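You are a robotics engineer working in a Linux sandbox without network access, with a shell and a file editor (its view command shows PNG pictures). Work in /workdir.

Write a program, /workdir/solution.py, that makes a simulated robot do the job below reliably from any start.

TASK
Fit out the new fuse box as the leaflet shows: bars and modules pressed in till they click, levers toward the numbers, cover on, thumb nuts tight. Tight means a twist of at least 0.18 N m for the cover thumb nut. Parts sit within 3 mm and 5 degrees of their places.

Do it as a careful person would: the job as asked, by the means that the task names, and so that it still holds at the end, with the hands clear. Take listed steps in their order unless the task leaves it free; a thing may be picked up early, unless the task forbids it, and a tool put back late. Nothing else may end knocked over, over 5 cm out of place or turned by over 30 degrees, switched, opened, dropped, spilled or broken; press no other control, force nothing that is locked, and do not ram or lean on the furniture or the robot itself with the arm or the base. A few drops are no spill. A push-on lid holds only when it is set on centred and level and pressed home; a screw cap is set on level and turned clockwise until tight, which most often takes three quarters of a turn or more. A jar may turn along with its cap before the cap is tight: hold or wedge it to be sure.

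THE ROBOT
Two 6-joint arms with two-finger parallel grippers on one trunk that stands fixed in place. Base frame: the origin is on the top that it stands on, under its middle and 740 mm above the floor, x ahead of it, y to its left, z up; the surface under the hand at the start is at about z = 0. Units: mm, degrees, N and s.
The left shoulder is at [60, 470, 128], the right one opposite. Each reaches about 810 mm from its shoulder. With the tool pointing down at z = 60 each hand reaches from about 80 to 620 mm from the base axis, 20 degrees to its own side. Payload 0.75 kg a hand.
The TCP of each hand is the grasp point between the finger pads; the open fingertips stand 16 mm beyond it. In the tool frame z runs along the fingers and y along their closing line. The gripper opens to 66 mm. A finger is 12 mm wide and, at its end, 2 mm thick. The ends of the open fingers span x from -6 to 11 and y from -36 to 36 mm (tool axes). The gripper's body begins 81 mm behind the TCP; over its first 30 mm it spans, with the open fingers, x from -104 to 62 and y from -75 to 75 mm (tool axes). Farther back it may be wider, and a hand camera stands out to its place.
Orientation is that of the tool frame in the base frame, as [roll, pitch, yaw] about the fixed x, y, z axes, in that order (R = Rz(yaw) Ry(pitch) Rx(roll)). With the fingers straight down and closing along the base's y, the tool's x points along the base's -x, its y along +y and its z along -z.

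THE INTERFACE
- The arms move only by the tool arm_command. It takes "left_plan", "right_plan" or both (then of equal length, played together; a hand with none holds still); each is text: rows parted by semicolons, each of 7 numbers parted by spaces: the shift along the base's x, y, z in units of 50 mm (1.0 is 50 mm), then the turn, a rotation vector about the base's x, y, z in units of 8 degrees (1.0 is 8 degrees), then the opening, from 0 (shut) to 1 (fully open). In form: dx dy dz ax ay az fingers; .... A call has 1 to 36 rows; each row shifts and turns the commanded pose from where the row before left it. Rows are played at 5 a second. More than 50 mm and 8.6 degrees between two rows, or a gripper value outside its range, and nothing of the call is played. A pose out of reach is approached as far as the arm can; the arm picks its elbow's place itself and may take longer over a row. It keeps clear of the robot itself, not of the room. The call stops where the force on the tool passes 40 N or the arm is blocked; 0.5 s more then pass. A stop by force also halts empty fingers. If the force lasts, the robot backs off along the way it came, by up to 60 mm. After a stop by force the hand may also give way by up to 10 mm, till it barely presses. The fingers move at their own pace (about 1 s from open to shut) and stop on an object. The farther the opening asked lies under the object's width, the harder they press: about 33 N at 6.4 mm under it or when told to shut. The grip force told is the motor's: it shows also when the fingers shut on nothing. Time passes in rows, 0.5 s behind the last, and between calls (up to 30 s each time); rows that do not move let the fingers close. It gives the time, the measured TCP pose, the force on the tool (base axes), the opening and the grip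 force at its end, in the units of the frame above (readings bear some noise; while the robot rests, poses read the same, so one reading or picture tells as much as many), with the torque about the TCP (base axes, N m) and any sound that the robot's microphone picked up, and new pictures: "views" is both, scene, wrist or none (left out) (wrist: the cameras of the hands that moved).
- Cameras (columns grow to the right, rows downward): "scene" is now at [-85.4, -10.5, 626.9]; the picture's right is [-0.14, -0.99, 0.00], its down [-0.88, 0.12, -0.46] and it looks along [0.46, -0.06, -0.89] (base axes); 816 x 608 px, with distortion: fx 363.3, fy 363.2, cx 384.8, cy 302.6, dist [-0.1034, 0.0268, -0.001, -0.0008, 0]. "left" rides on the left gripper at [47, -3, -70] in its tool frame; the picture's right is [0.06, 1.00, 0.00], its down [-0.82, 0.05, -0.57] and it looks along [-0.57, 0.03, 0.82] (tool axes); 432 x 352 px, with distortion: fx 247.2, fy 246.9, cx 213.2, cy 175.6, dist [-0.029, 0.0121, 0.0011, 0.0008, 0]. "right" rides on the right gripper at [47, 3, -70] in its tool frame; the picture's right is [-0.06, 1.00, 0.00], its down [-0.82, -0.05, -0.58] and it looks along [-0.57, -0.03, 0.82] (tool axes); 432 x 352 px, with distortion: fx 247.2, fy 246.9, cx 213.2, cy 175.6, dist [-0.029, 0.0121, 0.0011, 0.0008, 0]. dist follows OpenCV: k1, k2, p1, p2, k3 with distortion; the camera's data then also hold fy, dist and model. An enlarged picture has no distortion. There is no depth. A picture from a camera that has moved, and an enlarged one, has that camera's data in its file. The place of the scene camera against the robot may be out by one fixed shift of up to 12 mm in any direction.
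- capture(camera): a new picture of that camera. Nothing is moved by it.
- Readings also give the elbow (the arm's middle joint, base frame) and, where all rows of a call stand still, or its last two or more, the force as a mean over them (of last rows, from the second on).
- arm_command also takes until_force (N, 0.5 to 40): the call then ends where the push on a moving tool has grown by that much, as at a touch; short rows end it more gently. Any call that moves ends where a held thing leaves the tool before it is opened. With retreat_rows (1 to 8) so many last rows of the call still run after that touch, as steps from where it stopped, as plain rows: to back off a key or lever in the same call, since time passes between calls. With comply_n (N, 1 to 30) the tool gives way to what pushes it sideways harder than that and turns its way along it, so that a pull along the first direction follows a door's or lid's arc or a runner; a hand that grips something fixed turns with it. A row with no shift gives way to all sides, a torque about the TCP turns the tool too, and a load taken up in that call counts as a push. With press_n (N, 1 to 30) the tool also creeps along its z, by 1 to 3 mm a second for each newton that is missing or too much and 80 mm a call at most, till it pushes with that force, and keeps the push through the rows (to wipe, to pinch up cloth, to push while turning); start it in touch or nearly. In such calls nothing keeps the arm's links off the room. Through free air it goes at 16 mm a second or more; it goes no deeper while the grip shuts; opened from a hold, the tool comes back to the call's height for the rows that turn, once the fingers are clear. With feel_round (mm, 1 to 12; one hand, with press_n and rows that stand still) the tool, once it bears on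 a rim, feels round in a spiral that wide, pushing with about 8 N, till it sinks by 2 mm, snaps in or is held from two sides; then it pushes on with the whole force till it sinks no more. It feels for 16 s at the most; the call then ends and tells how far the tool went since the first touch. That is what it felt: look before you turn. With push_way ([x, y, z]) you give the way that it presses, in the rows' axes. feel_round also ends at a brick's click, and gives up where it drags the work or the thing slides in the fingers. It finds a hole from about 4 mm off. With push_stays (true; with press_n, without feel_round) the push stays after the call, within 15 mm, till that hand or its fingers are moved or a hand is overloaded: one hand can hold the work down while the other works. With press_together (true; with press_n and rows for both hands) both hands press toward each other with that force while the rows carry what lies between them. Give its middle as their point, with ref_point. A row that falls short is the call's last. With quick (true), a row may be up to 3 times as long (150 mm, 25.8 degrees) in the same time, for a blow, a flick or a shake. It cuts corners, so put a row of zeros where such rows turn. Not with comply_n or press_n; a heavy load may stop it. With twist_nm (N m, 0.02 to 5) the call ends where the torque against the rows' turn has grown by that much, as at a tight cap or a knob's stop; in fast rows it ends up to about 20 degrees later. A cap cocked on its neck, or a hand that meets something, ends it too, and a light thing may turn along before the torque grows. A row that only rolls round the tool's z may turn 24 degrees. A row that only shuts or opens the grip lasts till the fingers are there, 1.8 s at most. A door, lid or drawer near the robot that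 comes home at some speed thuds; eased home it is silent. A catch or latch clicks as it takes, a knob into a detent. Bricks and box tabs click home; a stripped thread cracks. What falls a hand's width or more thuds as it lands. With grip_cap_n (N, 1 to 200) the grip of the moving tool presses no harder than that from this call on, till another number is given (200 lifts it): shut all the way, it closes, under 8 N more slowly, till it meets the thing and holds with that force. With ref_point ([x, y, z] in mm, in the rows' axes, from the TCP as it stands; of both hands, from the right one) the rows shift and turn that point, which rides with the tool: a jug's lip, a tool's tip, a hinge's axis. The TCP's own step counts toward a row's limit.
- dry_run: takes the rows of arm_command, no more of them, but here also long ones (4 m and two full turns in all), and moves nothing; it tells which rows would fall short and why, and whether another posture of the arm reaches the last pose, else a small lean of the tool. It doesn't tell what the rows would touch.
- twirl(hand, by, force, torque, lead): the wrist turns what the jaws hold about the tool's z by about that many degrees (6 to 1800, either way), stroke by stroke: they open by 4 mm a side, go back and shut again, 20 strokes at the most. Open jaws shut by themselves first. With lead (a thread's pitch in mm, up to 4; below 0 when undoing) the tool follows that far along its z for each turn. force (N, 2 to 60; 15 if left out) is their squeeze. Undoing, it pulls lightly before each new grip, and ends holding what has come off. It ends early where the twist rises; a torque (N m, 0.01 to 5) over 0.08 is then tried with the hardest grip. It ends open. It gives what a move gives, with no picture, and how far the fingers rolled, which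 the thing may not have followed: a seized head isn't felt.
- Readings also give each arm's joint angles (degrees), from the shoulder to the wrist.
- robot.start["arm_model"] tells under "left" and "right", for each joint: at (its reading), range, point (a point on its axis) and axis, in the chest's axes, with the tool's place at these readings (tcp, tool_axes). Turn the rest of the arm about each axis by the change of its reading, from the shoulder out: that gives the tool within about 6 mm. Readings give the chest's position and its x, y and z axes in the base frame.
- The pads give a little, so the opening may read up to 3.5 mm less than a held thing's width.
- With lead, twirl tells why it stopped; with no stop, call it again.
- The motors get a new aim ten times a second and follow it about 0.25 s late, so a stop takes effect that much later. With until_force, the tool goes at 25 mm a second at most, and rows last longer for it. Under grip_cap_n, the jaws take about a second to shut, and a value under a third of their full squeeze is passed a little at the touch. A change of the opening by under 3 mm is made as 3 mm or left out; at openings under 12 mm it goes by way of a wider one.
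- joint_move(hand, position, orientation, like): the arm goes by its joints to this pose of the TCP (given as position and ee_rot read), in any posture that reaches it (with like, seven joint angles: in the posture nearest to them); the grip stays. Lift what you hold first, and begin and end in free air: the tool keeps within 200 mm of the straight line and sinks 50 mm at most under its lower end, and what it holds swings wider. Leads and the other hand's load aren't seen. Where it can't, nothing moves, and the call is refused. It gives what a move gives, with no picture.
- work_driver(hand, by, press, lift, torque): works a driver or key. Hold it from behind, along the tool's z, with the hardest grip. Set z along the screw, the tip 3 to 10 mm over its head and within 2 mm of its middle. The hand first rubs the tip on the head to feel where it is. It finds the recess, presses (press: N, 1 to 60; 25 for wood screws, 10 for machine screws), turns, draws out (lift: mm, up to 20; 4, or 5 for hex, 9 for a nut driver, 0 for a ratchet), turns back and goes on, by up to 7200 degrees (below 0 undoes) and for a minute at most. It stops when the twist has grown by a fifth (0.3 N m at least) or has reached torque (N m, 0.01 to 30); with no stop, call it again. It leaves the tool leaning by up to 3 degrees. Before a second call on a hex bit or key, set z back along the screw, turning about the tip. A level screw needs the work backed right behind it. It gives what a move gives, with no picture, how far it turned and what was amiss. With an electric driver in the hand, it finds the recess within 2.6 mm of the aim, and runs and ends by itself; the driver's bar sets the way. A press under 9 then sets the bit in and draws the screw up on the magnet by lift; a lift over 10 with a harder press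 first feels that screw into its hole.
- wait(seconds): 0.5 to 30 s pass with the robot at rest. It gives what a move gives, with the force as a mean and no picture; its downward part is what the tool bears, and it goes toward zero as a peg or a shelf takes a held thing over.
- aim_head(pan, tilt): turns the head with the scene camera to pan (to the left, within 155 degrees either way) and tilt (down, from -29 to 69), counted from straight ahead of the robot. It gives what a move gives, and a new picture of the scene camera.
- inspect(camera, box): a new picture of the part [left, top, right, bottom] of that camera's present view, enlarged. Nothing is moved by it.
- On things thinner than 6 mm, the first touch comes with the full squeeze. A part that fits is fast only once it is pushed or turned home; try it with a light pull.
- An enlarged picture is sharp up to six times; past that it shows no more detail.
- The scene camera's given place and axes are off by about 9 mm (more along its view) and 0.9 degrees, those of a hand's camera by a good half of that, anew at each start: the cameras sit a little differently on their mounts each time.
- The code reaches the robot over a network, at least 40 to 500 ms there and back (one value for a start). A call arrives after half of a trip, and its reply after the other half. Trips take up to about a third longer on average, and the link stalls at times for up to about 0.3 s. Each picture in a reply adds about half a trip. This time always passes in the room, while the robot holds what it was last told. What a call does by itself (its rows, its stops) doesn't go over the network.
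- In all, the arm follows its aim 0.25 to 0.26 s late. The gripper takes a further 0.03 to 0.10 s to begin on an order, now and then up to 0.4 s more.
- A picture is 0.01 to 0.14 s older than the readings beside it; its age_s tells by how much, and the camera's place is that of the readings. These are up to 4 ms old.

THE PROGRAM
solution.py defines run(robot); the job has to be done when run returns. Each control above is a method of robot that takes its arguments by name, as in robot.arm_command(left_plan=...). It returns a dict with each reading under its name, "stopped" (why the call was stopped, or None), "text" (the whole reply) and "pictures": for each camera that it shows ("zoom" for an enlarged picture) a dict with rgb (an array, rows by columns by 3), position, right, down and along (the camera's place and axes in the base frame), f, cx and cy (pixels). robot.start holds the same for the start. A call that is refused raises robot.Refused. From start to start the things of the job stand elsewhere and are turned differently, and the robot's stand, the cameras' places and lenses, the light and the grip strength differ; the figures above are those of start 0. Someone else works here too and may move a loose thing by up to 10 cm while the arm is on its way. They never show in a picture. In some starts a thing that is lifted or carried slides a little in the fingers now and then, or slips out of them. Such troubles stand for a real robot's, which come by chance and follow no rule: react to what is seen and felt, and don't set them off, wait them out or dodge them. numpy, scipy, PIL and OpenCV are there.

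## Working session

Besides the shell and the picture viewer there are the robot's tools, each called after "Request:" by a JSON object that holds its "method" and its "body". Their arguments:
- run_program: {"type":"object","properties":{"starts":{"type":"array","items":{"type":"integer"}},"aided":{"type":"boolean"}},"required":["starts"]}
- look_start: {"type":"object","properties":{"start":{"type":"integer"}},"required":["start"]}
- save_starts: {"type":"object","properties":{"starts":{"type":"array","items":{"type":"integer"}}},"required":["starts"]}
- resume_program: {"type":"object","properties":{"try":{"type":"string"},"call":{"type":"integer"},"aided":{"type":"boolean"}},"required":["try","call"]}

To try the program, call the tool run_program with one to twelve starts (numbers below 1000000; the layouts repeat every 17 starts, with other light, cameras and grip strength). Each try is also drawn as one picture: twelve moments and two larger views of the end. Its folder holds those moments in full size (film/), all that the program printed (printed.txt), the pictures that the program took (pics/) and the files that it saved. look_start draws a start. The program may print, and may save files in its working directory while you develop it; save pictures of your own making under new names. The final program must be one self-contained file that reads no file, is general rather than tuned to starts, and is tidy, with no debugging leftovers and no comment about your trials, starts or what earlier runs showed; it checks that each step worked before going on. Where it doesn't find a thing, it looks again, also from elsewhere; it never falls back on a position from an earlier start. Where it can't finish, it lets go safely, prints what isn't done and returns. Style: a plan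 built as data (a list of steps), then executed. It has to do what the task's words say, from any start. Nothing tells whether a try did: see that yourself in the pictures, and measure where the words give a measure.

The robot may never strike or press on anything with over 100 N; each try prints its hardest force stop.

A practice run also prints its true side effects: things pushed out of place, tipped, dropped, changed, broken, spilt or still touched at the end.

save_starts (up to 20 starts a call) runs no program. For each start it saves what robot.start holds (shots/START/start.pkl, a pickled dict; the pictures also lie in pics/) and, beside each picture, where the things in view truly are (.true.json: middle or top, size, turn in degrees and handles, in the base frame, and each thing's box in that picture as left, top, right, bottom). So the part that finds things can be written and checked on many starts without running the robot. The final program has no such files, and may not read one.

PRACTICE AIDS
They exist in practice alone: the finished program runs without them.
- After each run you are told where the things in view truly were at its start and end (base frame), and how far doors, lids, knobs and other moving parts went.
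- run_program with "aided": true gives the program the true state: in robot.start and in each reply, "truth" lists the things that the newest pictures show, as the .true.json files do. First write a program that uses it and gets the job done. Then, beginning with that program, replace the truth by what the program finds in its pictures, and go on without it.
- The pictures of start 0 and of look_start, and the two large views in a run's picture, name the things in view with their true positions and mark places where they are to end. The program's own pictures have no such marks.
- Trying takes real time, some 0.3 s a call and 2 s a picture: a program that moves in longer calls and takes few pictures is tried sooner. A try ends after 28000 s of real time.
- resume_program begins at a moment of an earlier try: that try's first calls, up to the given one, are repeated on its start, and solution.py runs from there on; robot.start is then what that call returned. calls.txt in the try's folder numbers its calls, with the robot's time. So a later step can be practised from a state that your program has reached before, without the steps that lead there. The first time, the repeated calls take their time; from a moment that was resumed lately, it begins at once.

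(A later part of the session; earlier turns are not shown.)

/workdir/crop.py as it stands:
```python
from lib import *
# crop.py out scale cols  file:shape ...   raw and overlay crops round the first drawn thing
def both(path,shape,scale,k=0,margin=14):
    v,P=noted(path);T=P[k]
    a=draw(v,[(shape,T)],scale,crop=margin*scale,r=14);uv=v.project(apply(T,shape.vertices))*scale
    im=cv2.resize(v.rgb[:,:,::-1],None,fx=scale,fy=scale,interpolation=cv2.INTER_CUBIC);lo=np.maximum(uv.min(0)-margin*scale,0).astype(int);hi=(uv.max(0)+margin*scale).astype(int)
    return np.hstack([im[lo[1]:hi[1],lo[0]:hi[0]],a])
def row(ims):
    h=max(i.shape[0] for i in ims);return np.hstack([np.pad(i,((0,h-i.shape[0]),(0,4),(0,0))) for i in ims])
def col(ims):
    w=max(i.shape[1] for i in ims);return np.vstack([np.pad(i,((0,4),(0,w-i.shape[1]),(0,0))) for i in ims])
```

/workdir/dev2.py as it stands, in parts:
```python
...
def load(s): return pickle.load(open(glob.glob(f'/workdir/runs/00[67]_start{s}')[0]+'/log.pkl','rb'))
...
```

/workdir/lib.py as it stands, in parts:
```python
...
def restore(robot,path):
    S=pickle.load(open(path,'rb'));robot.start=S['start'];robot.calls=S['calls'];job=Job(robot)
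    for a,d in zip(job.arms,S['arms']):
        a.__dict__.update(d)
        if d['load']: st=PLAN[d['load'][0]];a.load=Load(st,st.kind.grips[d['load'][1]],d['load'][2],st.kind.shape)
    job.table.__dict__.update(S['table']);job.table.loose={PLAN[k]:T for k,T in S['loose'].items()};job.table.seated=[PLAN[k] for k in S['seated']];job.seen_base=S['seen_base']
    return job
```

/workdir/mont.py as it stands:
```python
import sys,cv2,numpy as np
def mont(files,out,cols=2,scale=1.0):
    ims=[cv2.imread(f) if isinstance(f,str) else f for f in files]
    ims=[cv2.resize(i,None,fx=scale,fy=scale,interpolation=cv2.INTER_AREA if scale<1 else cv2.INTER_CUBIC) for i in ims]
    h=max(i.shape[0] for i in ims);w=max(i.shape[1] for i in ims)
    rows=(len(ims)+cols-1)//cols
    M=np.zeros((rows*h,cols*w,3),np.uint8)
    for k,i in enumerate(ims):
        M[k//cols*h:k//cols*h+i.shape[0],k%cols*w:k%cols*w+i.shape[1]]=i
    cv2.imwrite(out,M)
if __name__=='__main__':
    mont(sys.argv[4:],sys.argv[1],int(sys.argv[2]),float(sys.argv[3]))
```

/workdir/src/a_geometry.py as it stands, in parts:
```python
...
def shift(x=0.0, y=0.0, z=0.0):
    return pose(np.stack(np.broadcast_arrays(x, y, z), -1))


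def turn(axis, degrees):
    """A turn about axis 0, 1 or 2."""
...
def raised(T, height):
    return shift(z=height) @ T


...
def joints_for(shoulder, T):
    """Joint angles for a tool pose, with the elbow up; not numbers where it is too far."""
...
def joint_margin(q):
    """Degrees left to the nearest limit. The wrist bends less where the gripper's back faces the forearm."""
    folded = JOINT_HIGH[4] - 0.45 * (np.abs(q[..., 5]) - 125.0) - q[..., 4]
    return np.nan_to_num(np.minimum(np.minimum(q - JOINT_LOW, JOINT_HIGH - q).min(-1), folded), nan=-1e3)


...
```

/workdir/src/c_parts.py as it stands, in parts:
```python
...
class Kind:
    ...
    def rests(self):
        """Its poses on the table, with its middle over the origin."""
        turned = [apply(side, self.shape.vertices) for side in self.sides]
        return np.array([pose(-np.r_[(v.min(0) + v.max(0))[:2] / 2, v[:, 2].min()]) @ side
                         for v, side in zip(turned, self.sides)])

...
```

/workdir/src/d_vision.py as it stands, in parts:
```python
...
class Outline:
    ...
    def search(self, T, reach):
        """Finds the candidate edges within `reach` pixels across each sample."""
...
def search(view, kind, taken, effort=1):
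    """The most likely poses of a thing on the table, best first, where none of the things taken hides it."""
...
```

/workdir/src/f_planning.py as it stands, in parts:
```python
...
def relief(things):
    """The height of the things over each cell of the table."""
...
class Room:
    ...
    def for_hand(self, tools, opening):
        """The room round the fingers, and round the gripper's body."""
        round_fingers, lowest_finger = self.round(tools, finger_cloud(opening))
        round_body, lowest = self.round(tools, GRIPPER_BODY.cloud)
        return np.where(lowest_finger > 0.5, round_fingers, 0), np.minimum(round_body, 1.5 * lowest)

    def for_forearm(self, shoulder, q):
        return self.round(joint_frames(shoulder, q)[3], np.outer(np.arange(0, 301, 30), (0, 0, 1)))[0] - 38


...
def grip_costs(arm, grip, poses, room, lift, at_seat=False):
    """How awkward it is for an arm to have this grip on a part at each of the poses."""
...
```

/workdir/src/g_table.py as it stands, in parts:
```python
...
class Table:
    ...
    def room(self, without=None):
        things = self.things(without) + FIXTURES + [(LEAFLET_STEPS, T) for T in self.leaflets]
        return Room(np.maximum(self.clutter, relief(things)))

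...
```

Request:
{"method": "run_program", "body": {"starts": [58,59,60,61,62,63,64,65,66,67,69,72], "aided": true}}

```text
start 58: the simulator could not run this start; take another

start 59: the program ran to its end; ended at 1885 s after 962 calls; force stops 0; side effects: none; picture: runs/029_start59/film.png
truly, at the start (base frame, mm): fuse box base middle [239.0, 56.0, 42.0], turned -89.0 degrees; fuse box cover middle [271.0, 342.0, 31.0], turned -91.0 degrees; neutral terminal bar middle [407.0, 288.0, 7.0], turned -113.0 degrees; earth terminal bar middle [425.0, 411.0, 7.0], turned 10.0 degrees; main switch middle [356.0, -336.0, 18.0], turned -166.0 degrees; earth leakage switch middle [436.0, -43.0, 18.0], turned 14.0 degrees; circuit breaker middle [272.0, -224.0, 37.0], turned -99.0 degrees; circuit breaker middle [329.0, -137.0, 37.0], turned -84.0 degrees; circuit breaker middle [154.0, -248.0, 37.0], turned -98.0 degrees; circuit breaker middle [331.0, -178.0, 37.0], turned -89.0 degrees; circuit breaker middle [155.0, -174.0, 37.0], turned -59.0 degrees; blank module middle [441.0, -146.0, 9.0], turned 66.0 degrees; cover thumb nut middle [447.0, -279.0, 9.0], turned -17.0 degrees; cover thumb nut middle [382.0, 114.0, 9.0], turned 21.0 degrees; fuse box leaflet middle [589.0, 95.0, 133.0], turned -90.0 degrees; stripped gear middle [220.0, -460.0, 10.0], turned -90.0 degrees
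truly, at the end (base frame, mm): fuse box base middle [239.0, 56.0, 42.0], turned -89.0 degrees; fuse box cover middle [239.0, 56.0, 62.0], turned -89.0 degrees; neutral terminal bar middle [299.0, 103.0, 48.0], turned -89.0 degrees; earth terminal bar middle [301.0, 11.0, 48.0], turned 91.0 degrees; main switch middle [238.0, 128.0, 61.0], turned -89.0 degrees; earth leakage switch middle [238.0, 93.0, 61.0], turned -89.0 degrees; circuit breaker middle [239.0, 65.0, 61.0], turned -90.0 degrees; circuit breaker middle [239.0, 47.0, 61.0], turned -89.0 degrees; circuit breaker middle [239.0, 29.0, 61.0], turned -89.0 degrees; circuit breaker middle [240.0, 11.0, 61.0], turned -89.0 degrees; circuit breaker middle [240.0, -7.0, 61.0], turned -89.0 degrees; blank module middle [240.0, -25.0, 57.0], turned -89.0 degrees; cover thumb nut middle [180.0, -43.0, 83.0], turned -78.0 degrees; cover thumb nut middle [177.0, 153.0, 83.0], turned 174.0 degrees; gearbox leaflet middle [509.0, -675.0, 133.0], turned -90.0 degrees; line cleat middle [370.0, 525.0, 13.0], turned -84.0 degrees
DONE cpu 189 real 3378

start 60: the program ran to its end; ended at 533 s after 285 calls; force stops 0; side effects: none; picture: runs/029_start60/film.png
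truly, at the start (base frame, mm): fuse box base middle [255.0, -28.0, 42.0], turned 99.0 degrees; fuse box cover middle [242.0, 267.0, 31.0], turned 156.0 degrees; neutral terminal bar middle [430.0, 71.0, 7.0], turned 89.0 degrees; earth terminal bar middle [512.0, 259.0, 7.0], turned 37.0 degrees; main switch middle [507.0, -379.0, 18.0], turned 78.0 degrees; earth leakage switch middle [391.0, -419.0, 18.0], turned -154.0 degrees; circuit breaker middle [162.0, -251.0, 37.0], turned -101.0 degrees; circuit breaker middle [322.0, -217.0, 37.0], turned -98.0 degrees; circuit breaker middle [340.0, -332.0, 37.0], turned -89.0 degrees; circuit breaker middle [353.0, -273.0, 37.0], turned -110.0 degrees; circuit breaker middle [235.0, -321.0, 37.0], turned -90.0 degrees; blank module middle [235.0, -456.0, 9.0], turned 105.0 degrees; cover thumb nut middle [434.0, -283.0, 9.0], turned -170.0 degrees; cover thumb nut middle [427.0, -37.0, 9.0], turned 34.0 degrees; fuse box leaflet middle [589.0, -5.0, 133.0], turned -90.0 degrees; stripped gear middle [220.0, -560.0, 10.0], turned -90.0 degrees
truly, at the end (base frame, mm): fuse box base middle [255.0, -28.0, 42.0], turned 99.0 degrees; fuse box cover middle [242.0, 267.0, 31.0], turned 156.0 degrees; neutral terminal bar middle [202.0, -83.0, 48.0], turned 99.0 degrees; earth terminal bar middle [512.0, 259.0, 7.0], turned 37.0 degrees; main switch middle [507.0, -379.0, 18.0], turned 78.0 degrees; earth leakage switch middle [391.0, -419.0, 18.0], turned -154.0 degrees; circuit breaker middle [162.0, -251.0, 37.0], turned -101.0 degrees; circuit breaker middle [322.0, -217.0, 37.0], turned -98.0 degrees; circuit breaker middle [340.0, -332.0, 37.0], turned -89.0 degrees; circuit breaker middle [353.0, -273.0, 37.0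], turned -110.0 degrees; circuit breaker middle [235.0, -321.0, 37.0], turned -90.0 degrees; blank module middle [235.0, -456.0, 9.0], turned 105.0 degrees; cover thumb nut middle [434.0, -283.0, 9.0], turned -170.0 degrees; cover thumb nut middle [427.0, -37.0, 9.0], turned 34.0 degrees; wing nut middle [380.0, 525.0, 11.0], turned -98.0 degrees; wing nut middle [440.0, 570.0, 11.0], turned -70.0 degrees
install
    arm, seat = self.fetch(step)
                ~~~~~~~~~~^^^^^^
  File "/workdir/src/i_job.py", line 185, in fetch
    leg = route(self.arms, step, table.loose.get(step), table.base @ step.seat, table.room(step), self.failed_grips)
  File "/workdir/src/f_planning.py", line 170, in route
    raise Trouble("no grip brings it toward its seat")
lib.Trouble: no grip brings it toward its seat

start 61: the simulator could not run this start; take another

start 62: the simulator could not run this start; take another

start 63: the program ran to its end; ended at 1745 s after 1056 calls; force stops 0; side effects: none; picture: runs/029_start63/film.png
truly, at the start (base frame, mm): fuse box base middle [257.0, 66.0, 42.0], turned -91.0 degrees; fuse box cover middle [307.0, 355.0, 31.0], turned -90.0 degrees; neutral terminal bar middle [467.0, 396.0, 7.0], turned 21.0 degrees; earth terminal bar middle [416.0, 72.0, 7.0], turned -104.0 degrees; main switch middle [420.0, -163.0, 18.0], turned 94.0 degrees; earth leakage switch middle [443.0, -320.0, 18.0], turned 37.0 degrees; circuit breaker middle [288.0, -228.0, 37.0], turned -88.0 degrees; circuit breaker middle [244.0, -124.0, 37.0], turned -92.0 degrees; circuit breaker middle [213.0, -366.0, 37.0], turned -89.0 degrees; circuit breaker middle [311.0, -186.0, 37.0], turned -94.0 degrees; circuit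 breaker middle [289.0, -321.0, 37.0], turned -96.0 degrees; blank module middle [42.0, -215.0, 9.0], turned -136.0 degrees; cover thumb nut middle [396.0, -41.0, 9.0], turned 24.0 degrees; cover thumb nut middle [177.0, 295.0, 9.0], turned 30.0 degrees; fuse box leaflet middle [576.0, 127.0, 133.0], turned -90.0 degrees; stripped gear middle [220.0, -460.0, 10.0], turned -90.0 degrees
truly, at the end (base frame, mm): fuse box base middle [256.0, 67.0, 42.0], turned -91.0 degrees; fuse box cover middle [256.0, 66.0, 62.0], turned -91.0 degrees; neutral terminal bar middle [319.0, 112.0, 48.0], turned -91.0 degrees; earth terminal bar middle [316.0, 20.0, 48.0], turned 89.0 degrees; main switch middle [258.0, 139.0, 61.0], turned -91.0 degrees; earth leakage switch middle [257.0, 104.0, 61.0], turned -92.0 degrees; circuit breaker middle [256.0, 76.0, 61.0], turned -91.0 degrees; circuit breaker middle [256.0, 57.0, 61.0], turned -91.0 degrees; circuit breaker middle [256.0, 39.0, 61.0], turned -91.0 degrees; circuit breaker middle [255.0, 21.0, 62.0], turned -91.0 degrees; circuit breaker middle [255.0, 3.0, 61.0], turned -91.0 degrees; blank module middle [254.0, -15.0, 57.0], turned -91.0 degrees; cover thumb nut middle [198.0, 166.0, 83.0], turned 137.0 degrees; cover thumb nut middle [194.0, -30.0, 83.0], turned 90.0 degrees; gearbox leaflet middle [509.0, -675.0, 133.0], turned -90.0 degrees; gearbox thumb nut middle [270.0, -652.0, 53.0], turned -90.0 degrees
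DONE cpu 202 real 3400

start 64: the simulator could not run this start; take another

start 65: the simulator could not run this start; take another

start 66: the program did not end by itself; ended at 24 s after 13 calls; force stops 0; side effects: none; picture: runs/029_start66/film.png
truly, at the start (base frame, mm): fuse box base middle [201.0, -41.0, 42.0], turned 73.0 degrees; fuse box cover middle [133.0, 258.0, 31.0], turned -6.0 degrees; neutral terminal bar middle [597.0, 275.0, 7.0], turned 40.0 degrees; earth terminal bar middle [395.0, 253.0, 7.0], turned 38.0 degrees; main switch middle [525.0, -375.0, 18.0], turned -86.0 degrees; earth leakage switch middle [416.0, -233.0, 18.0], turned 78.0 degrees; circuit breaker middle [267.0, -326.0, 37.0], turned -110.0 degrees; circuit breaker middle [282.0, -232.0, 37.0], turned -86.0 degrees; circuit breaker middle [280.0, -421.0, 37.0], turned -100.0 degrees; circuit breaker middle [299.0, -275.0, 37.0], turned -85.0 degrees; circuit breaker middle [369.0, -363.0, 37.0], turned -115.0 degrees; blank module middle [100.0, -273.0, 9.0], turned -164.0 degrees; cover thumb nut middle [397.0, -66.0, 9.0], turned -91.0 degrees; cover thumb nut middle [396.0, -9.0, 9.0], turned -170.0 degrees; fuse box leaflet middle [587.0, -2.0, 133.0], turned -91.0 degrees; stripped gear middle [220.0, -560.0, 10.0], turned -90.0 degrees
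truly, at the end (base frame, mm): fuse box base middle [201.0, -41.0, 42.0], turned 73.0 degrees; fuse box cover middle [133.0, 258.0, 31.0], turned -6.0 degrees; neutral terminal bar middle [597.0, 275.0, 7.0], turned 40.0 degrees; earth terminal bar middle [395.0, 253.0, 7.0], turned 38.0 degrees; main switch middle [525.0, -375.0, 18.0], turned -86.0 degrees; earth leakage switch middle [416.0, -233.0, 18.0], turned 78.0 degrees; circuit breaker middle [267.0, -326.0, 37.0], turned -110.0 degrees; circuit breaker middle [282.0, -232.0, 37.0], turned -86.0 degrees; circuit breaker middle [280.0, -421.0, 37.0], turned -100.0 degrees; circuit breaker middle [299.0, -275.0, 37.0], turned -85.0 degrees; circuit breaker middle [369.0, -363.0, 37.0], turned -115.0 degrees; blank module middle [100.0, -273.0, 9.0], turned -164.0 degrees; cover thumb nut middle [397.0, -66.0, 9.0], turned -91.0 degrees; cover thumb nut middle [396.0, -9.0, 9.0], turned -170.0 degrees; wing nut middle [380.0, 525.0, 11.0], turned -98.0 degrees; wing nut middle [440.0, 570.0, 11.0], turned -70.0 degrees

start 67: the program ran to its end; ended at 987 s after 678 calls; force stops 0; side effects: none; picture: runs/029_start67/film.png
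truly, at the start (base frame, mm): fuse box base middle [286.0, -107.0, 42.0], turned -89.0 degrees; fuse box cover middle [256.0, 198.0, 31.0], turned -117.0 degrees; neutral terminal bar middle [453.0, 271.0, 7.0], turned -29.0 degrees; earth terminal bar middle [431.0, 192.0, 7.0], turned -112.0 degrees; main switch middle [354.0, -551.0, 18.0], turned -109.0 degrees; earth leakage switch middle [546.0, -467.0, 18.0], turned 18.0 degrees; circuit breaker middle [233.0, -371.0, 37.0], turned -87.0 degrees; circuit breaker middle [193.0, -286.0, 37.0], turned -86.0 degrees; circuit breaker middle [218.0, -486.0, 37.0], turned -93.0 degrees; circuit breaker middle [317.0, -317.0, 37.0], turned -82.0 degrees; circuit breaker middle [214.0, -436.0, 37.0], turned -100.0 degrees; blank module middle [351.0, -413.0, 9.0], turned 13.0 degrees; cover thumb nut middle [436.0, 32.0, 9.0], turned -167.0 degrees; cover thumb nut middle [419.0, -328.0, 9.0], turned 142.0 degrees; fuse box leaflet middle [571.0, -63.0, 133.0], turned -90.0 degrees; stripped gear middle [220.0, -610.0, 10.0], turned -90.0 degrees
truly, at the end (base frame, mm): fuse box base middle [286.0, -107.0, 42.0], turned -89.0 degrees; fuse box cover middle [256.0, 198.0, 31.0], turned -117.0 degrees; neutral terminal bar middle [347.0, -61.0, 48.0], turned -89.0 degrees; earth terminal bar middle [348.0, -153.0, 48.0], turned -89.0 degrees; main switch middle [286.0, -36.0, 61.0], turned -90.0 degrees; earth leakage switch middle [286.0, -72.0, 61.0], turned -90.0 degrees; circuit breaker middle [286.0, -99.0, 61.0], turned -89.0 degrees; circuit breaker middle [286.0, -117.0, 61.0], turned -89.0 degrees; circuit breaker middle [286.0, -135.0, 61.0], turned -89.0 degrees; circuit breaker middle [306.0,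 -281.0, 9.0], turned 104.0 degrees; circuit breaker middle [214.0, -436.0, 37.0], turned -100.0 degrees; blank module middle [351.0, -413.0, 9.0], turned 13.0 degrees; cover thumb nut middle [436.0, 32.0, 9.0], turned -167.0 degrees; cover thumb nut middle [419.0, -328.0, 9.0], turned 142.0 degrees; wing nut middle [380.0, 550.0, 11.0], turned -78.0 degrees; wing nut middle [440.0, 520.0, 11.0], turned -70.0 degrees
install
    arm, seat = self.fetch(step)
                ~~~~~~~~~~^^^^^^
  File "/workdir/src/i_job.py", line 185, in fetch
    leg = route(self.arms, step, table.loose.get(step), table.base @ step.seat, table.room(step), self.failed_grips)
  File "/workdir/src/f_planning.py", line 170, in route
    raise Trouble("no grip brings it toward its seat")
lib.Trouble: no grip brings it toward its seat

start 69: the program ran to its end; ended at 897 s after 581 calls; force stops 0; side effects: none; picture: runs/029_start69/film.png
truly, at the start (base frame, mm): fuse box base middle [285.0, -239.0, 42.0], turned -87.0 degrees; fuse box cover middle [171.0, 57.0, 31.0], turned -80.0 degrees; neutral terminal bar middle [390.0, 12.0, 7.0], turned 21.0 degrees; earth terminal bar middle [411.0, 165.0, 7.0], turned 23.0 degrees; main switch middle [550.0, -630.0, 18.0], turned -101.0 degrees; earth leakage switch middle [369.0, -541.0, 37.0], turned -91.0 degrees; circuit breaker middle [263.0, -518.0, 37.0], turned -105.0 degrees; circuit breaker middle [273.0, -428.0, 37.0], turned -77.0 degrees; circuit breaker middle [353.0, -664.0, 37.0], turned -109.0 degrees; circuit breaker middle [265.0, -475.0, 37.0], turned -90.0 degrees; circuit breaker middle [190.0, -605.0, 37.0], turned -64.0 degrees; blank module middle [422.0, -347.0, 9.0], turned 5.0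 degrees; cover thumb nut middle [353.0, -433.0, 9.0], turned -174.0 degrees; cover thumb nut middle [427.0, -468.0, 9.0], turned -31.0 degrees; line cleat middle [370.0, 225.0, 13.0], turned -84.0 degrees; flanged bush middle [315.0, 273.0, 11.0], turned 0.0 degrees
truly, at the end (base frame, mm): fuse box base middle [285.0, -239.0, 42.0], turned -87.0 degrees; fuse box cover middle [171.0, 57.0, 31.0], turned -80.0 degrees; neutral terminal bar middle [345.0, -191.0, 48.0], turned -88.0 degrees; earth terminal bar middle [349.0, -283.0, 48.0], turned 93.0 degrees; main switch middle [282.0, -167.0, 61.0], turned -88.0 degrees; earth leakage switch middle [284.0, -204.0, 62.0], turned -87.0 degrees; circuit breaker middle [285.0, -231.0, 61.0], turned -87.0 degrees; circuit breaker middle [286.0, -249.0, 61.0], turned -87.0 degrees; circuit breaker middle [287.0, -267.0, 61.0], turned -87.0 degrees; circuit breaker middle [288.0, -285.0, 62.0], turned -87.0 degrees; circuit breaker middle [289.0, -303.0, 62.0], turned -87.0 degrees; blank module middle [422.0, -347.0, 9.0], turned 5.0 degrees; cover thumb nut middle [353.0, -433.0, 9.0], turned -174.0 degrees; cover thumb nut middle [427.0, -468.0, 9.0], turned -31.0 degrees; pulley bracket leaflet middle [589.0, 600.0, 133.0], turned -90.0 degrees; keeper bar middle [350.0, 600.0, 18.0], turned -90.0 degrees
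install
    arm, seat = self.fetch(step)
                ~~~~~~~~~~^^^^^^
  File "/workdir/src/i_job.py", line 185, in fetch
    leg = route(self.arms, step, table.loose.get(step), table.base @ step.seat, table.room(step), self.failed_grips)
  File "/workdir/src/f_planning.py", line 170, in route
    raise Trouble("no grip brings it toward its seat")
lib.Trouble: no grip brings it toward its seat

start 72: the simulator could not run this start; take another
```

```bash
cd /workdir; free -m; nproc; for s in 59 60 63 67 69; do echo "== $s"; grep -E 'TROUBLE|FAILED' runs/029_start$s/log.txt | cut -c1-130; done; cat runs/029_start66/printed.txt | tail -5; cat p1.py; ls runs/029_start58 runs/029_start61
```

```text
               total        used        free      shared  buff/cache   available
Mem:            3984         358        3559          13         305        3625
Swap:              0           0           0
2
== 59
== 60
125 c199 t412 TROUBLE earth bar no grip brings it toward its seat
141 c222 t419 TROUBLE earth bar no grip brings it toward its seat
157 c243 t419 TROUBLE earth bar no grip brings it toward its seat
173 c264 t419 TROUBLE earth bar no grip brings it toward its seat
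189 c285 t419 TROUBLE earth bar no grip brings it toward its seat
190 c285 t419 FAILED Traceback (most recent call last):
== 63
138 c237 t375 TROUBLE earth bar it is not between the fingers
== 67
188 c291 t503 TROUBLE main switch the right arm was stopped (stopped in row 12 (right hand): the held thing left the tool; the com
298 c434 t708 TROUBLE earth leakage switch it has slid in the fingers
478 c626 t941 TROUBLE green breaker the right arm was stopped (stopped in row 4 (right hand): the held thing left the tool; the co
488 c642 t947 TROUBLE green breaker no grip brings it toward its seat
498 c654 t947 TROUBLE green breaker no grip brings it toward its seat
508 c666 t947 TROUBLE green breaker no grip brings it toward its seat
518 c678 t947 TROUBLE green breaker no grip brings it toward its seat
519 c678 t947 FAILED Traceback (most recent call last):
== 69
448 c547 t862 TROUBLE blank module no grip brings it toward its seat
456 c557 t868 TROUBLE blank module no grip brings it toward its seat
464 c565 t868 TROUBLE blank module no grip brings it toward its seat
472 c573 t868 TROUBLE blank module no grip brings it toward its seat
480 c581 t868 TROUBLE blank module no grip brings it toward its seat
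481 c581 t868 FAILED Traceback (most recent call last):
from lib import *
import cProfile,pstats
class R: pass
r=R();r.Refused=Exception;job=restore(r,'runs/025_start19/state_prep.pkl');t=job.table
def go():
    for st in PLAN:
        t0=time.time();room=t.room(st);t1=time.time()
        try: leg=route(job.arms,st,t.loose[st],t.base@st.seat,room,[]);print(st.name,leg.arm.hand,st.kind.grips.index(leg.grip),round(leg.cost,1),leg.final,round(t1-t0,1),round(time.time()-t1,1))
        except Trouble as e: print(st.name,e)
cProfile.run('go()','/tmp/p');pstats.Stats('/tmp/p').sort_stats('tottime').print_stats(8)
runs/029_start58:
pics
printed.txt
replies.txt
solution.py

runs/029_start61:
pics
printed.txt
replies.txt
solution.py
```

```bash
cd /workdir; cat > p3.py <<'EOF'
from lib import *
class R: pass
def mapimg(t,step=None,extra=()):
    things=t.things()+FIXTURES+[(LEAFLET_STEPS,T) for T in t.leaflets]
    h=relief(things);im=np.dstack([np.clip(h*2.5,0,255),np.clip(h*2.5,0,255),np.clip(np.maximum(h,t.clutter)*2.5,0,255)]).astype(np.uint8)
    if step is not None: im[relief([(step.kind.shape,t.loose[step])])>0]=(0,255,0)
    return cv2.resize(im[130:440,120:840][::-1,::-1],None,fx=2,fy=2,interpolation=cv2.INTER_NEAREST)
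def why(job,st):
    t=job.table;room=t.room(st);T=t.loose[st]
    for arm in job.arms:
        for k,g in enumerate(st.kind.grips):
            tool=(T@g.T)[None];q=joints_for(arm.shoulder,tool);m=joint_margin(q)[0];m2=joint_margin(joints_for(arm.shoulder,raised(tool,45)))[0]
            if tool[0,2,2]<-0.3 and m>-5:
                f,b=room.for_hand(tool,g.opening);print(arm.hand,k,'m %.0f %.0f f %.0f b %.0f fa %.0f'%(m,m2,f[0],b[0],room.for_forearm(arm.shoulder,q)[0]),'cost %.1f'%grip_costs(arm,g,T[None],room,45)[0])
if __name__=='__main__':
    ims=[]
    for run,state,k,at in (('029_start60','0',1,None),('029_start69','8',9,None),('029_start67','6',7,(306,-281,104))):
        r=R();r.Refused=Exception;job=restore(r,f'runs/{run}/state_{state}.pkl');t=job.table;st=PLAN[k]
        if at: t.loose[st]=shift(*at[:2])@turn(2,at[2]+180)@st.kind.rests[1]
        print(run);why(job,st);ims.append(mapimg(t,st))
    mont(ims,'view/a.png',1,0.8)
EOF
python p3.py
```

```text
029_start60
left 2 m 34 37 f 0 b 0 fa 42 cost inf
left 3 m 34 38 f 0 b 0 fa 44 cost inf
left 8 m 26 28 f 10 b 0 fa 47 cost inf
left 9 m 27 29 f 5 b 0 fa 50 cost inf
left 14 m 38 42 f 0 b 0 fa 75 cost inf
left 15 m 39 42 f 0 b 0 fa 73 cost inf
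left 20 m 15 17 f 20 b 5 fa 44 cost inf
left 21 m 16 16 f 17 b 1 fa 49 cost inf
left 26 m 36 41 f 0 b 0 fa 101 cost inf
left 27 m 36 41 f 0 b 3 fa 104 cost inf
029_start69
right 11 m 8 2 f 0 b 0 fa -38 cost inf
right 14 m -1 -1 f 15 b 0 fa -25 cost inf
right 15 m 27 21 f 10 b 0 fa -30 cost inf
right 18 m -0 0 f 29 b 0 fa 33 cost inf
right 19 m 39 39 f 25 b 0 fa 25 cost inf
right 22 m 3 3 f 39 b 17 fa 84 cost inf
right 23 m 39 46 f 39 b 0 fa 77 cost inf
right 36 m 37 44 f 0 b 25 fa 106 cost inf
right 37 m 37 44 f 0 b 25 fa 106 cost inf
right 38 m 34 42 f 0 b 20 fa 96 cost inf
right 39 m 34 42 f 0 b 20 fa 99 cost inf
right 40 m 44 50 f 0 b 22 fa 101 cost inf
right 41 m 44 51 f 0 b 22 fa 101 cost inf
right 42 m 37 43 f 0 b 13 fa 87 cost inf
right 43 m 37 43 f 0 b 15 fa 94 cost inf
right 44 m 38 41 f 0 b 20 fa 96 cost inf
right 45 m 44 45 f 0 b 20 fa 92 cost inf
029_start67
left 6 m -1 4 f 0 b -7 fa -2 cost inf
left 7 m -3 2 f 0 b -56 fa -21 cost inf
right 6 m 15 11 f 0 b -7 fa -2 cost inf
right 7 m 28 23 f 0 b -56 fa -21 cost inf
right 10 m 19 22 f 0 b 0 fa 44 cost inf
right 11 m 40 33 f 0 b 0 fa 44 cost inf
right 14 m 25 28 f 0 b 3 fa 119 cost inf
right 15 m 47 45 f 0 b 0 fa 114 cost inf
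right 18 m 35 37 f 0 b 31 fa 162 cost inf
right 19 m 41 44 f 0 b 0 fa 162 cost inf
right 22 m 30 38 f 1 b 48 fa 162 cost inf
right 23 m 30 39 f 1 b 22 fa 162 cost inf
right 36 m 31 39 f 0 b 58 fa 162 cost inf
right 37 m 12 12 f 0 b 59 fa 162 cost inf
right 38 m 46 49 f 0 b 27 fa 139 cost inf
right 39 m 5 6 f 0 b 32 fa 146 cost inf
right 40 m 14 24 f 1 b 35 fa 162 cost inf
right 41 m 13 23 f 0 b 27 fa 162 cost inf
right 42 m 43 36 f 0 b 15 fa 89 cost inf
right 43 m 2 3 f 0 b 19 fa 101 cost inf
right 44 m 3 12 f 1 b 13 fa 155 cost inf
right 45 m 3 12 f 0 b 17 fa 135 cost inf
```

View /workdir/view/a.png

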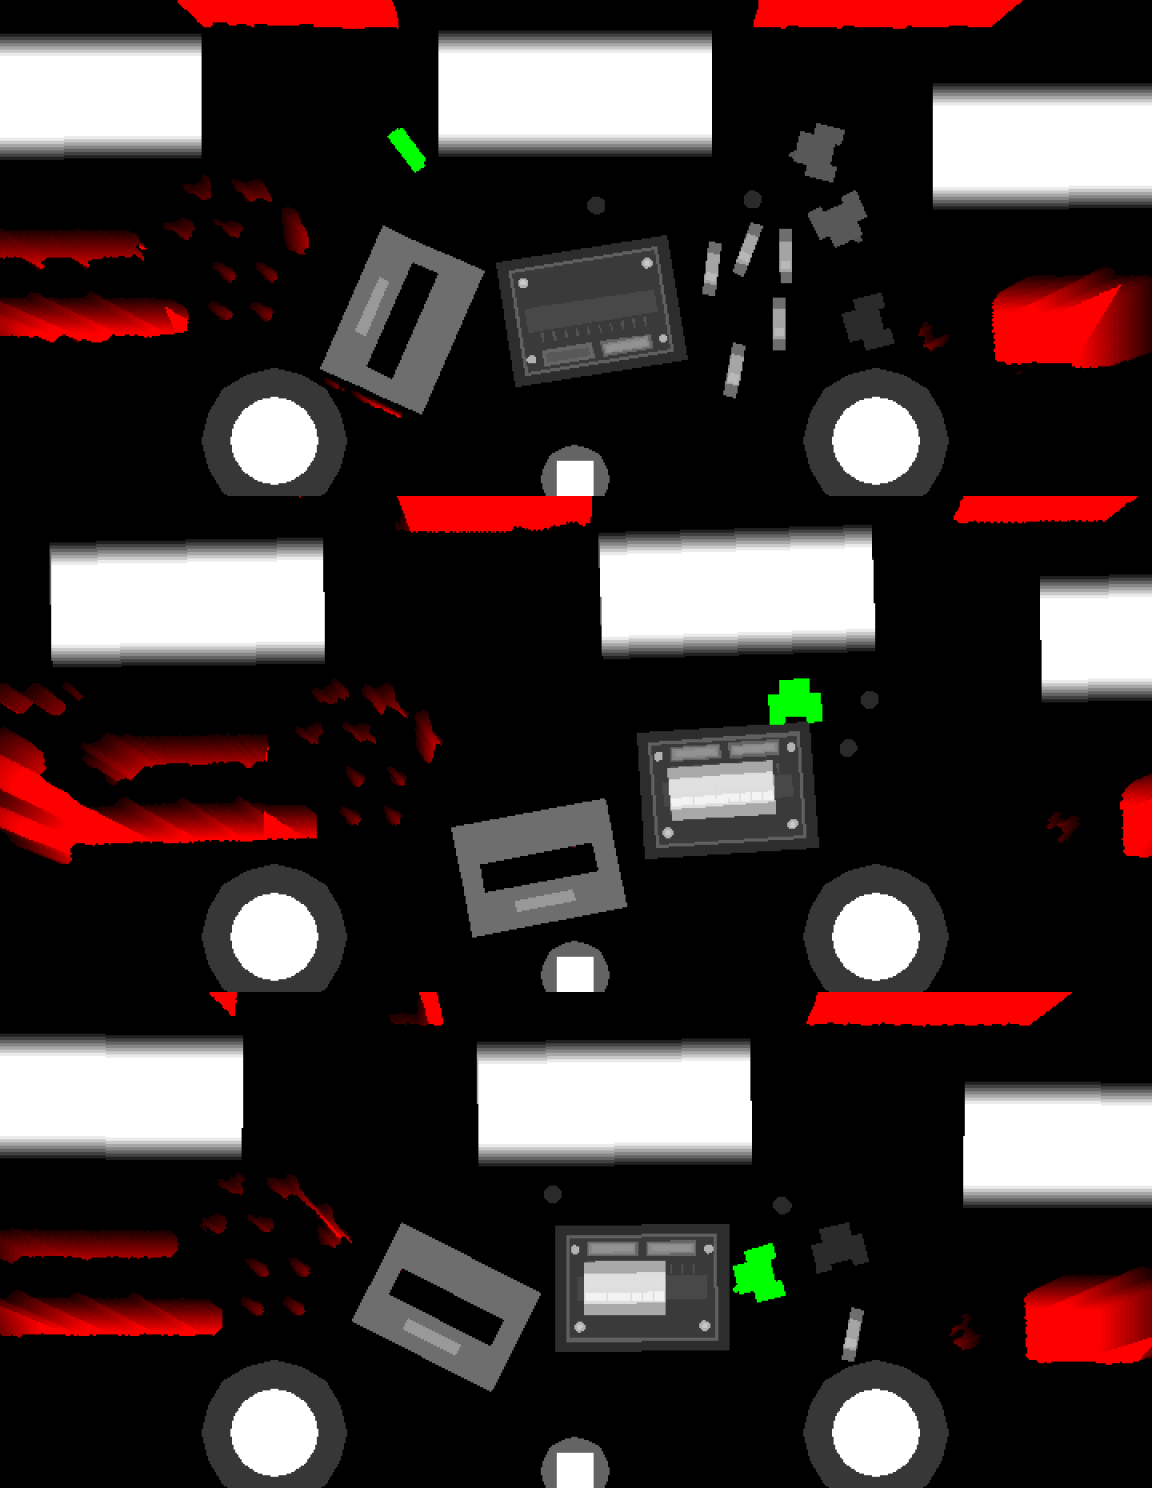

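```bash
cd /workdir; cat > slips.py <<'EOF'
import re,sys,glob,numpy as np
for d in sys.argv[1:]:
    txt=open(d+'/replies.txt').read();calls=re.split(r'\n(?=c\d+ \w+ \{)',txt);R=[]
    for c in calls:
        g=lambda k:(lambda m:eval(m.group(1)) if m else None)(re.search(r'^'+k+r': (.*)$',c,re.M))
        R.append(dict(n=c.split()[0],t=g('time_s'),p={h:g(h+'_position') for h in('left','right')},w={h:g(h+'_gripper_width') for h in('left','right')},f={h:g(h+'_finger_force') for h in('left','right')},txt=c))
    for h in('left','right'):
        grab=None;k=0
        for r in R:
            if r['t'] is None: continue
            if grab is None and r['f'][h]>15: grab=r;k+=1
            if grab and ('held thing' in r['txt'] and h+' hand' in r['txt'] or (r['w'][h]<8 and r['f'][h]>15)):
                print(d,h,r['n'],'dt %.1f'%(r['t']-grab['t']),'from',grab['p'][h],'to',r['p'][h],'w',grab['w'][h],r['w'][h],re.findall(r'heard.*|stopped in row \d+',r['txt']));grab=None
            if r['f'][h]<5: grab=None
EOF
python slips.py runs/02[6-9]_start{17,19,22,48,52,54,55,57,59,60,63,67,69} 2>/dev/null || python slips.py $(ls -d runs/02[6-9]_start*/replies.txt | xargs -n1 dirname); ./lga 029_start63 128 140
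```

```text
runs/026_start22 left c744 dt 18.0 from [388.9, 234.2, 20.7] to [298.5, 134.8, 101.7] w 24.5 0.0 ['stopped in row 5']
runs/026_start22 right c596 dt 1.6 from [417.5, -301.5, 21.4] to [414.5, -300.1, 105.6] w 44.0 0.0 ['stopped in row 4']
runs/026_start22 right c597 dt 0.0 from [414.5, -299.8, 105.8] to [414.5, -299.8, 105.8] w 0.0 0.0 []
runs/028_start54 left c150 dt 2.0 from [418.0, 182.5, 20.2] to [414.1, 181.4, 104.7] w 60.8 13.4 ['stopped in row 4']
runs/028_start54 right c328 dt 5.2 from [402.4, -98.3, 31.7] to [404.0, -149.8, 190.7] w 44.5 0.0 ['heard: thud', 'stopped in row 11']
runs/029_start67 right c291 dt 6.2 from [341.0, -568.8, 27.6] to [365.3, -509.2, 202.2] w 44.4 0.0 ['heard: thud', 'stopped in row 12']
runs/029_start67 right c626 dt 2.1 from [318.4, -313.4, 64.6] to [317.4, -315.8, 148.3] w 44.1 3.8 ['stopped in row 4']
128 c225 t359 leg earth bar left 0 2.12 True [325.2  20.9  35.5] [0. 0. 1.]
129 c227 t363 loose earth bar 0.71 0.72 0.57 [ 1.4  0.7  0.2 -0.2 -0.1  0.4]
130 c228 t366 at 28 [0.9 0.2 0.  0.  0.1 0.2] [-0.2, 0.8, 1.4]
131 c229 t366 loose earth bar 0.73 0.72 0.59 [-0.2 -0.1 -0.2  0.2  0.3 -0. ]
132 c230 t368 at 10 [-0.6 -0.7  0.3  0.2 -0.2  0. ] [0.3, -1.5, 1.4]
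133 c231 t368 loose earth bar 0.69 0.69 0.52 [-0.1 -0.1  0.1  0.2 -0.2 -0.1]
134 c232 t370 at 0 [-0.6 -0.6  0.5 -0.1 -0.   0. ] [0.5, 0.2, 1.3]
135 c233 t370 loose earth bar 0.65 0.64 0.46 [-0.1  0.  -0.1  0.1 -0.1 -0. ]
136 c233 t370 grip [-0.7 -0.2  0.7 -0.  -0.1  0.1]
137 c235 t372 load 0.55 0.55 12.80 [ 1.1  0.3 -1.1  0.9 -0.1 -0.2]
138 c237 t375 TROUBLE earth bar it is not between the fingers
139 c242 t383 find blue 0.40 2
140 c242 t383 follow True [0. 0. 0. 0. 0. 0.]
```

```bash
cd /workdir; python - <<'EOF'
import json,glob
f=sorted(glob.glob('shots/1/**/*scene.true.json',recursive=True))[0]
d=json.load(open(f));d=d if isinstance(d,list) else d.get('things',d)
for t in d:
    if t['name'] in('main switch','cover thumb nut','neutral terminal bar'): print(t)
EOF
```

```text
{'name': 'neutral terminal bar', 'centre': [390.0, 12.0, 7.0], 'size': [70.0, 14.0, 23.0], 'yaw': 21.0, 'tilt': 90, 'foot_top_z': [0.0, 14.0], 'box': [230, 230, 267, 267]}
{'name': 'main switch', 'centre': [550.0, -630.0, 18.0], 'size': [35.0, 81.0, 74.0], 'yaw': -101.0, 'tilt': 90, 'foot_top_z': [0.0, 35.0], 'box': [509, 60, 555, 102]}
{'name': 'cover thumb nut', 'centre': [353.0, -433.0, 9.0], 'size': [26.0, 25.0, 17.0], 'yaw': -174.0, 'tilt': 0, 'foot_top_z': [0.0, 17.0], 'box': [494, 169, 510, 185]}
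{'name': 'cover thumb nut', 'centre': [427.0, -468.0, 9.0], 'size': [26.0, 25.0, 17.0], 'yaw': -31.0, 'tilt': 0, 'foot_top_z': [0.0, 17.0], 'box': [490, 135, 505, 150]}
```

```bash
cd /workdir; python - <<'EOF'
from crop import *
import re
L=open('runs/029_start59/log.txt').read().splitlines()
ns=[int(l.split()[0]) for l in L if ' loose first thumb' in l][:4]+[int(l.split()[0]) for l in L if ' on seat first thumb' in l][:1]
ims=[both(f'runs/029_start59/n{n:04d}.pkl',NUT.shape,4) for n in (ns[0],ns[1],ns[3],ns[4])]
cv2.imwrite('view/a.png',col([row(ims[:2]),row(ims[2:])]))
EOF
```

```text
(no output)
```

View /workdir/view/a.png

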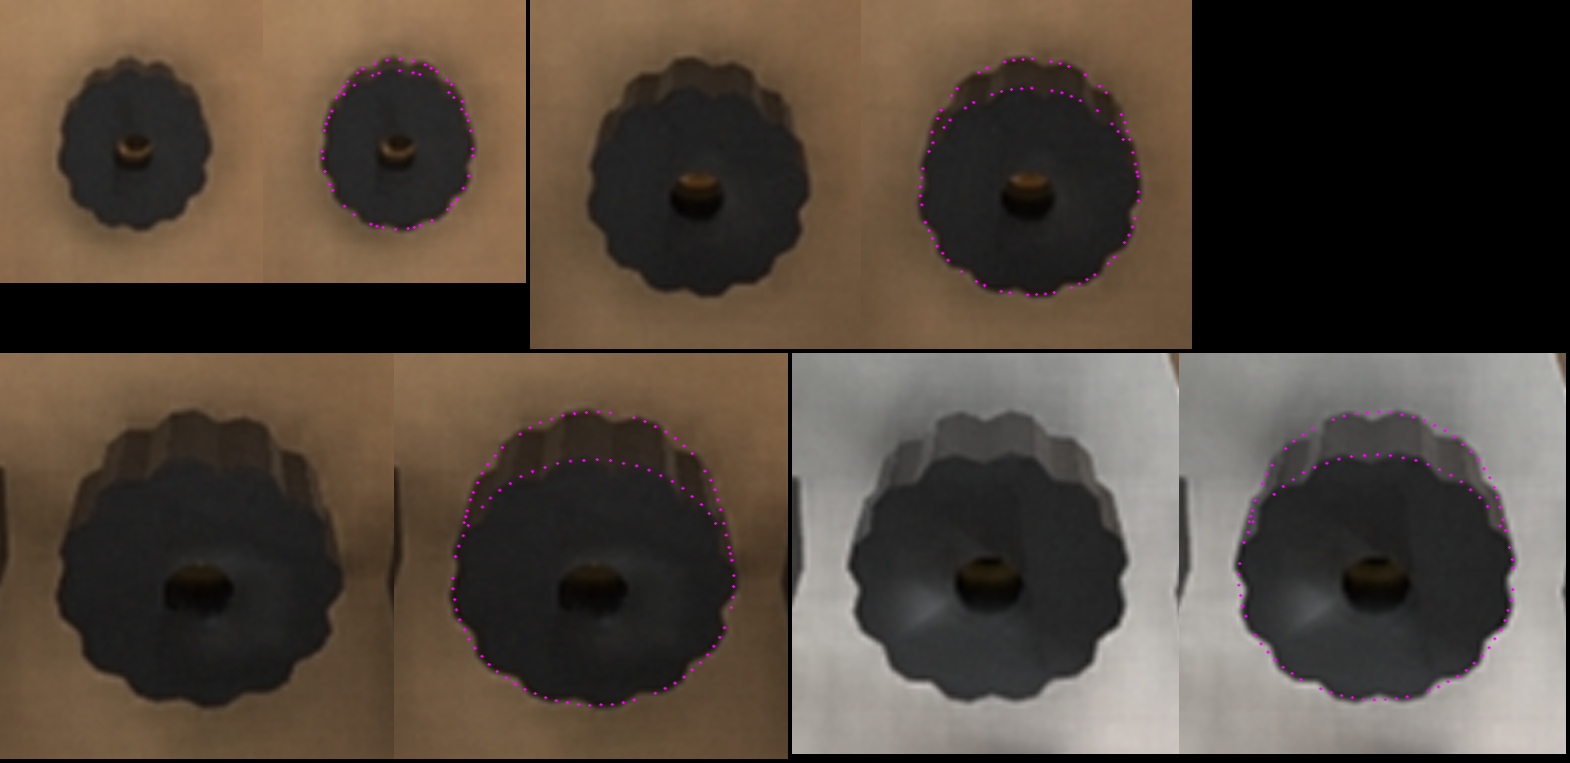

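```bash
cd /workdir; ls runs/026_start22/pics | tail -130 | head -20 | tr '\n' ' '; ./lga 026_start22 600 9999 | grep -E 'TROUBLE|find dark|again' | head -20; ls runs/026_start22/film
```

```text
933_zoom.json 933_zoom.png 934_zoom.json 934_zoom.png 935_zoom.json 935_zoom.png 936_zoom.json 936_zoom.png 937_zoom.json 937_zoom.png 938_zoom.json 938_zoom.png 939_zoom.json 939_zoom.png 940_zoom.json 940_zoom.png 941_zoom.json 941_zoom.png 942_zoom.json 942_zoom.png 639 c745 t884 TROUBLE first thumb nut it is not between the fingers
642 c756 t892 find dark 0.56 1
643 c759 t892 find dark 0.21 1
644 c764 t892 find dark 0.19 2
645 c770 t892 find dark 0.23 3
646 c770 t892 again 7.10 ['second thumb nut']
647 c775 t901 find dark 0.17 1
648 c780 t901 find dark 0.16 2
649 c787 t901 find dark 0.18 3
650 c787 t901 again 42.00 ['second thumb nut']
651 c793 t908 find dark 0.22 1
652 c798 t908 find dark 0.21 2
653 c807 t908 find dark 0.21 3
654 c807 t908 again -42.00 ['second thumb nut']
705 c871 t1143 TROUBLE second thumb nut it is not found
708 c881 t1151 find dark 0.21 1
709 c887 t1151 find dark 0.22 2
710 c894 t1151 find dark 0.22 3
711 c894 t1151 again 7.10 ['second thumb nut']
712 c899 t1159 find dark 0.18 1
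00_0s.png
01_71s.png
02_152s.png
03_295s.png
04_517s.png
05_639s.png
06_814s.png
07_1041s.png
08_1177s.png
09_1202s.png
10_1228s.png
11_1249s.png
```

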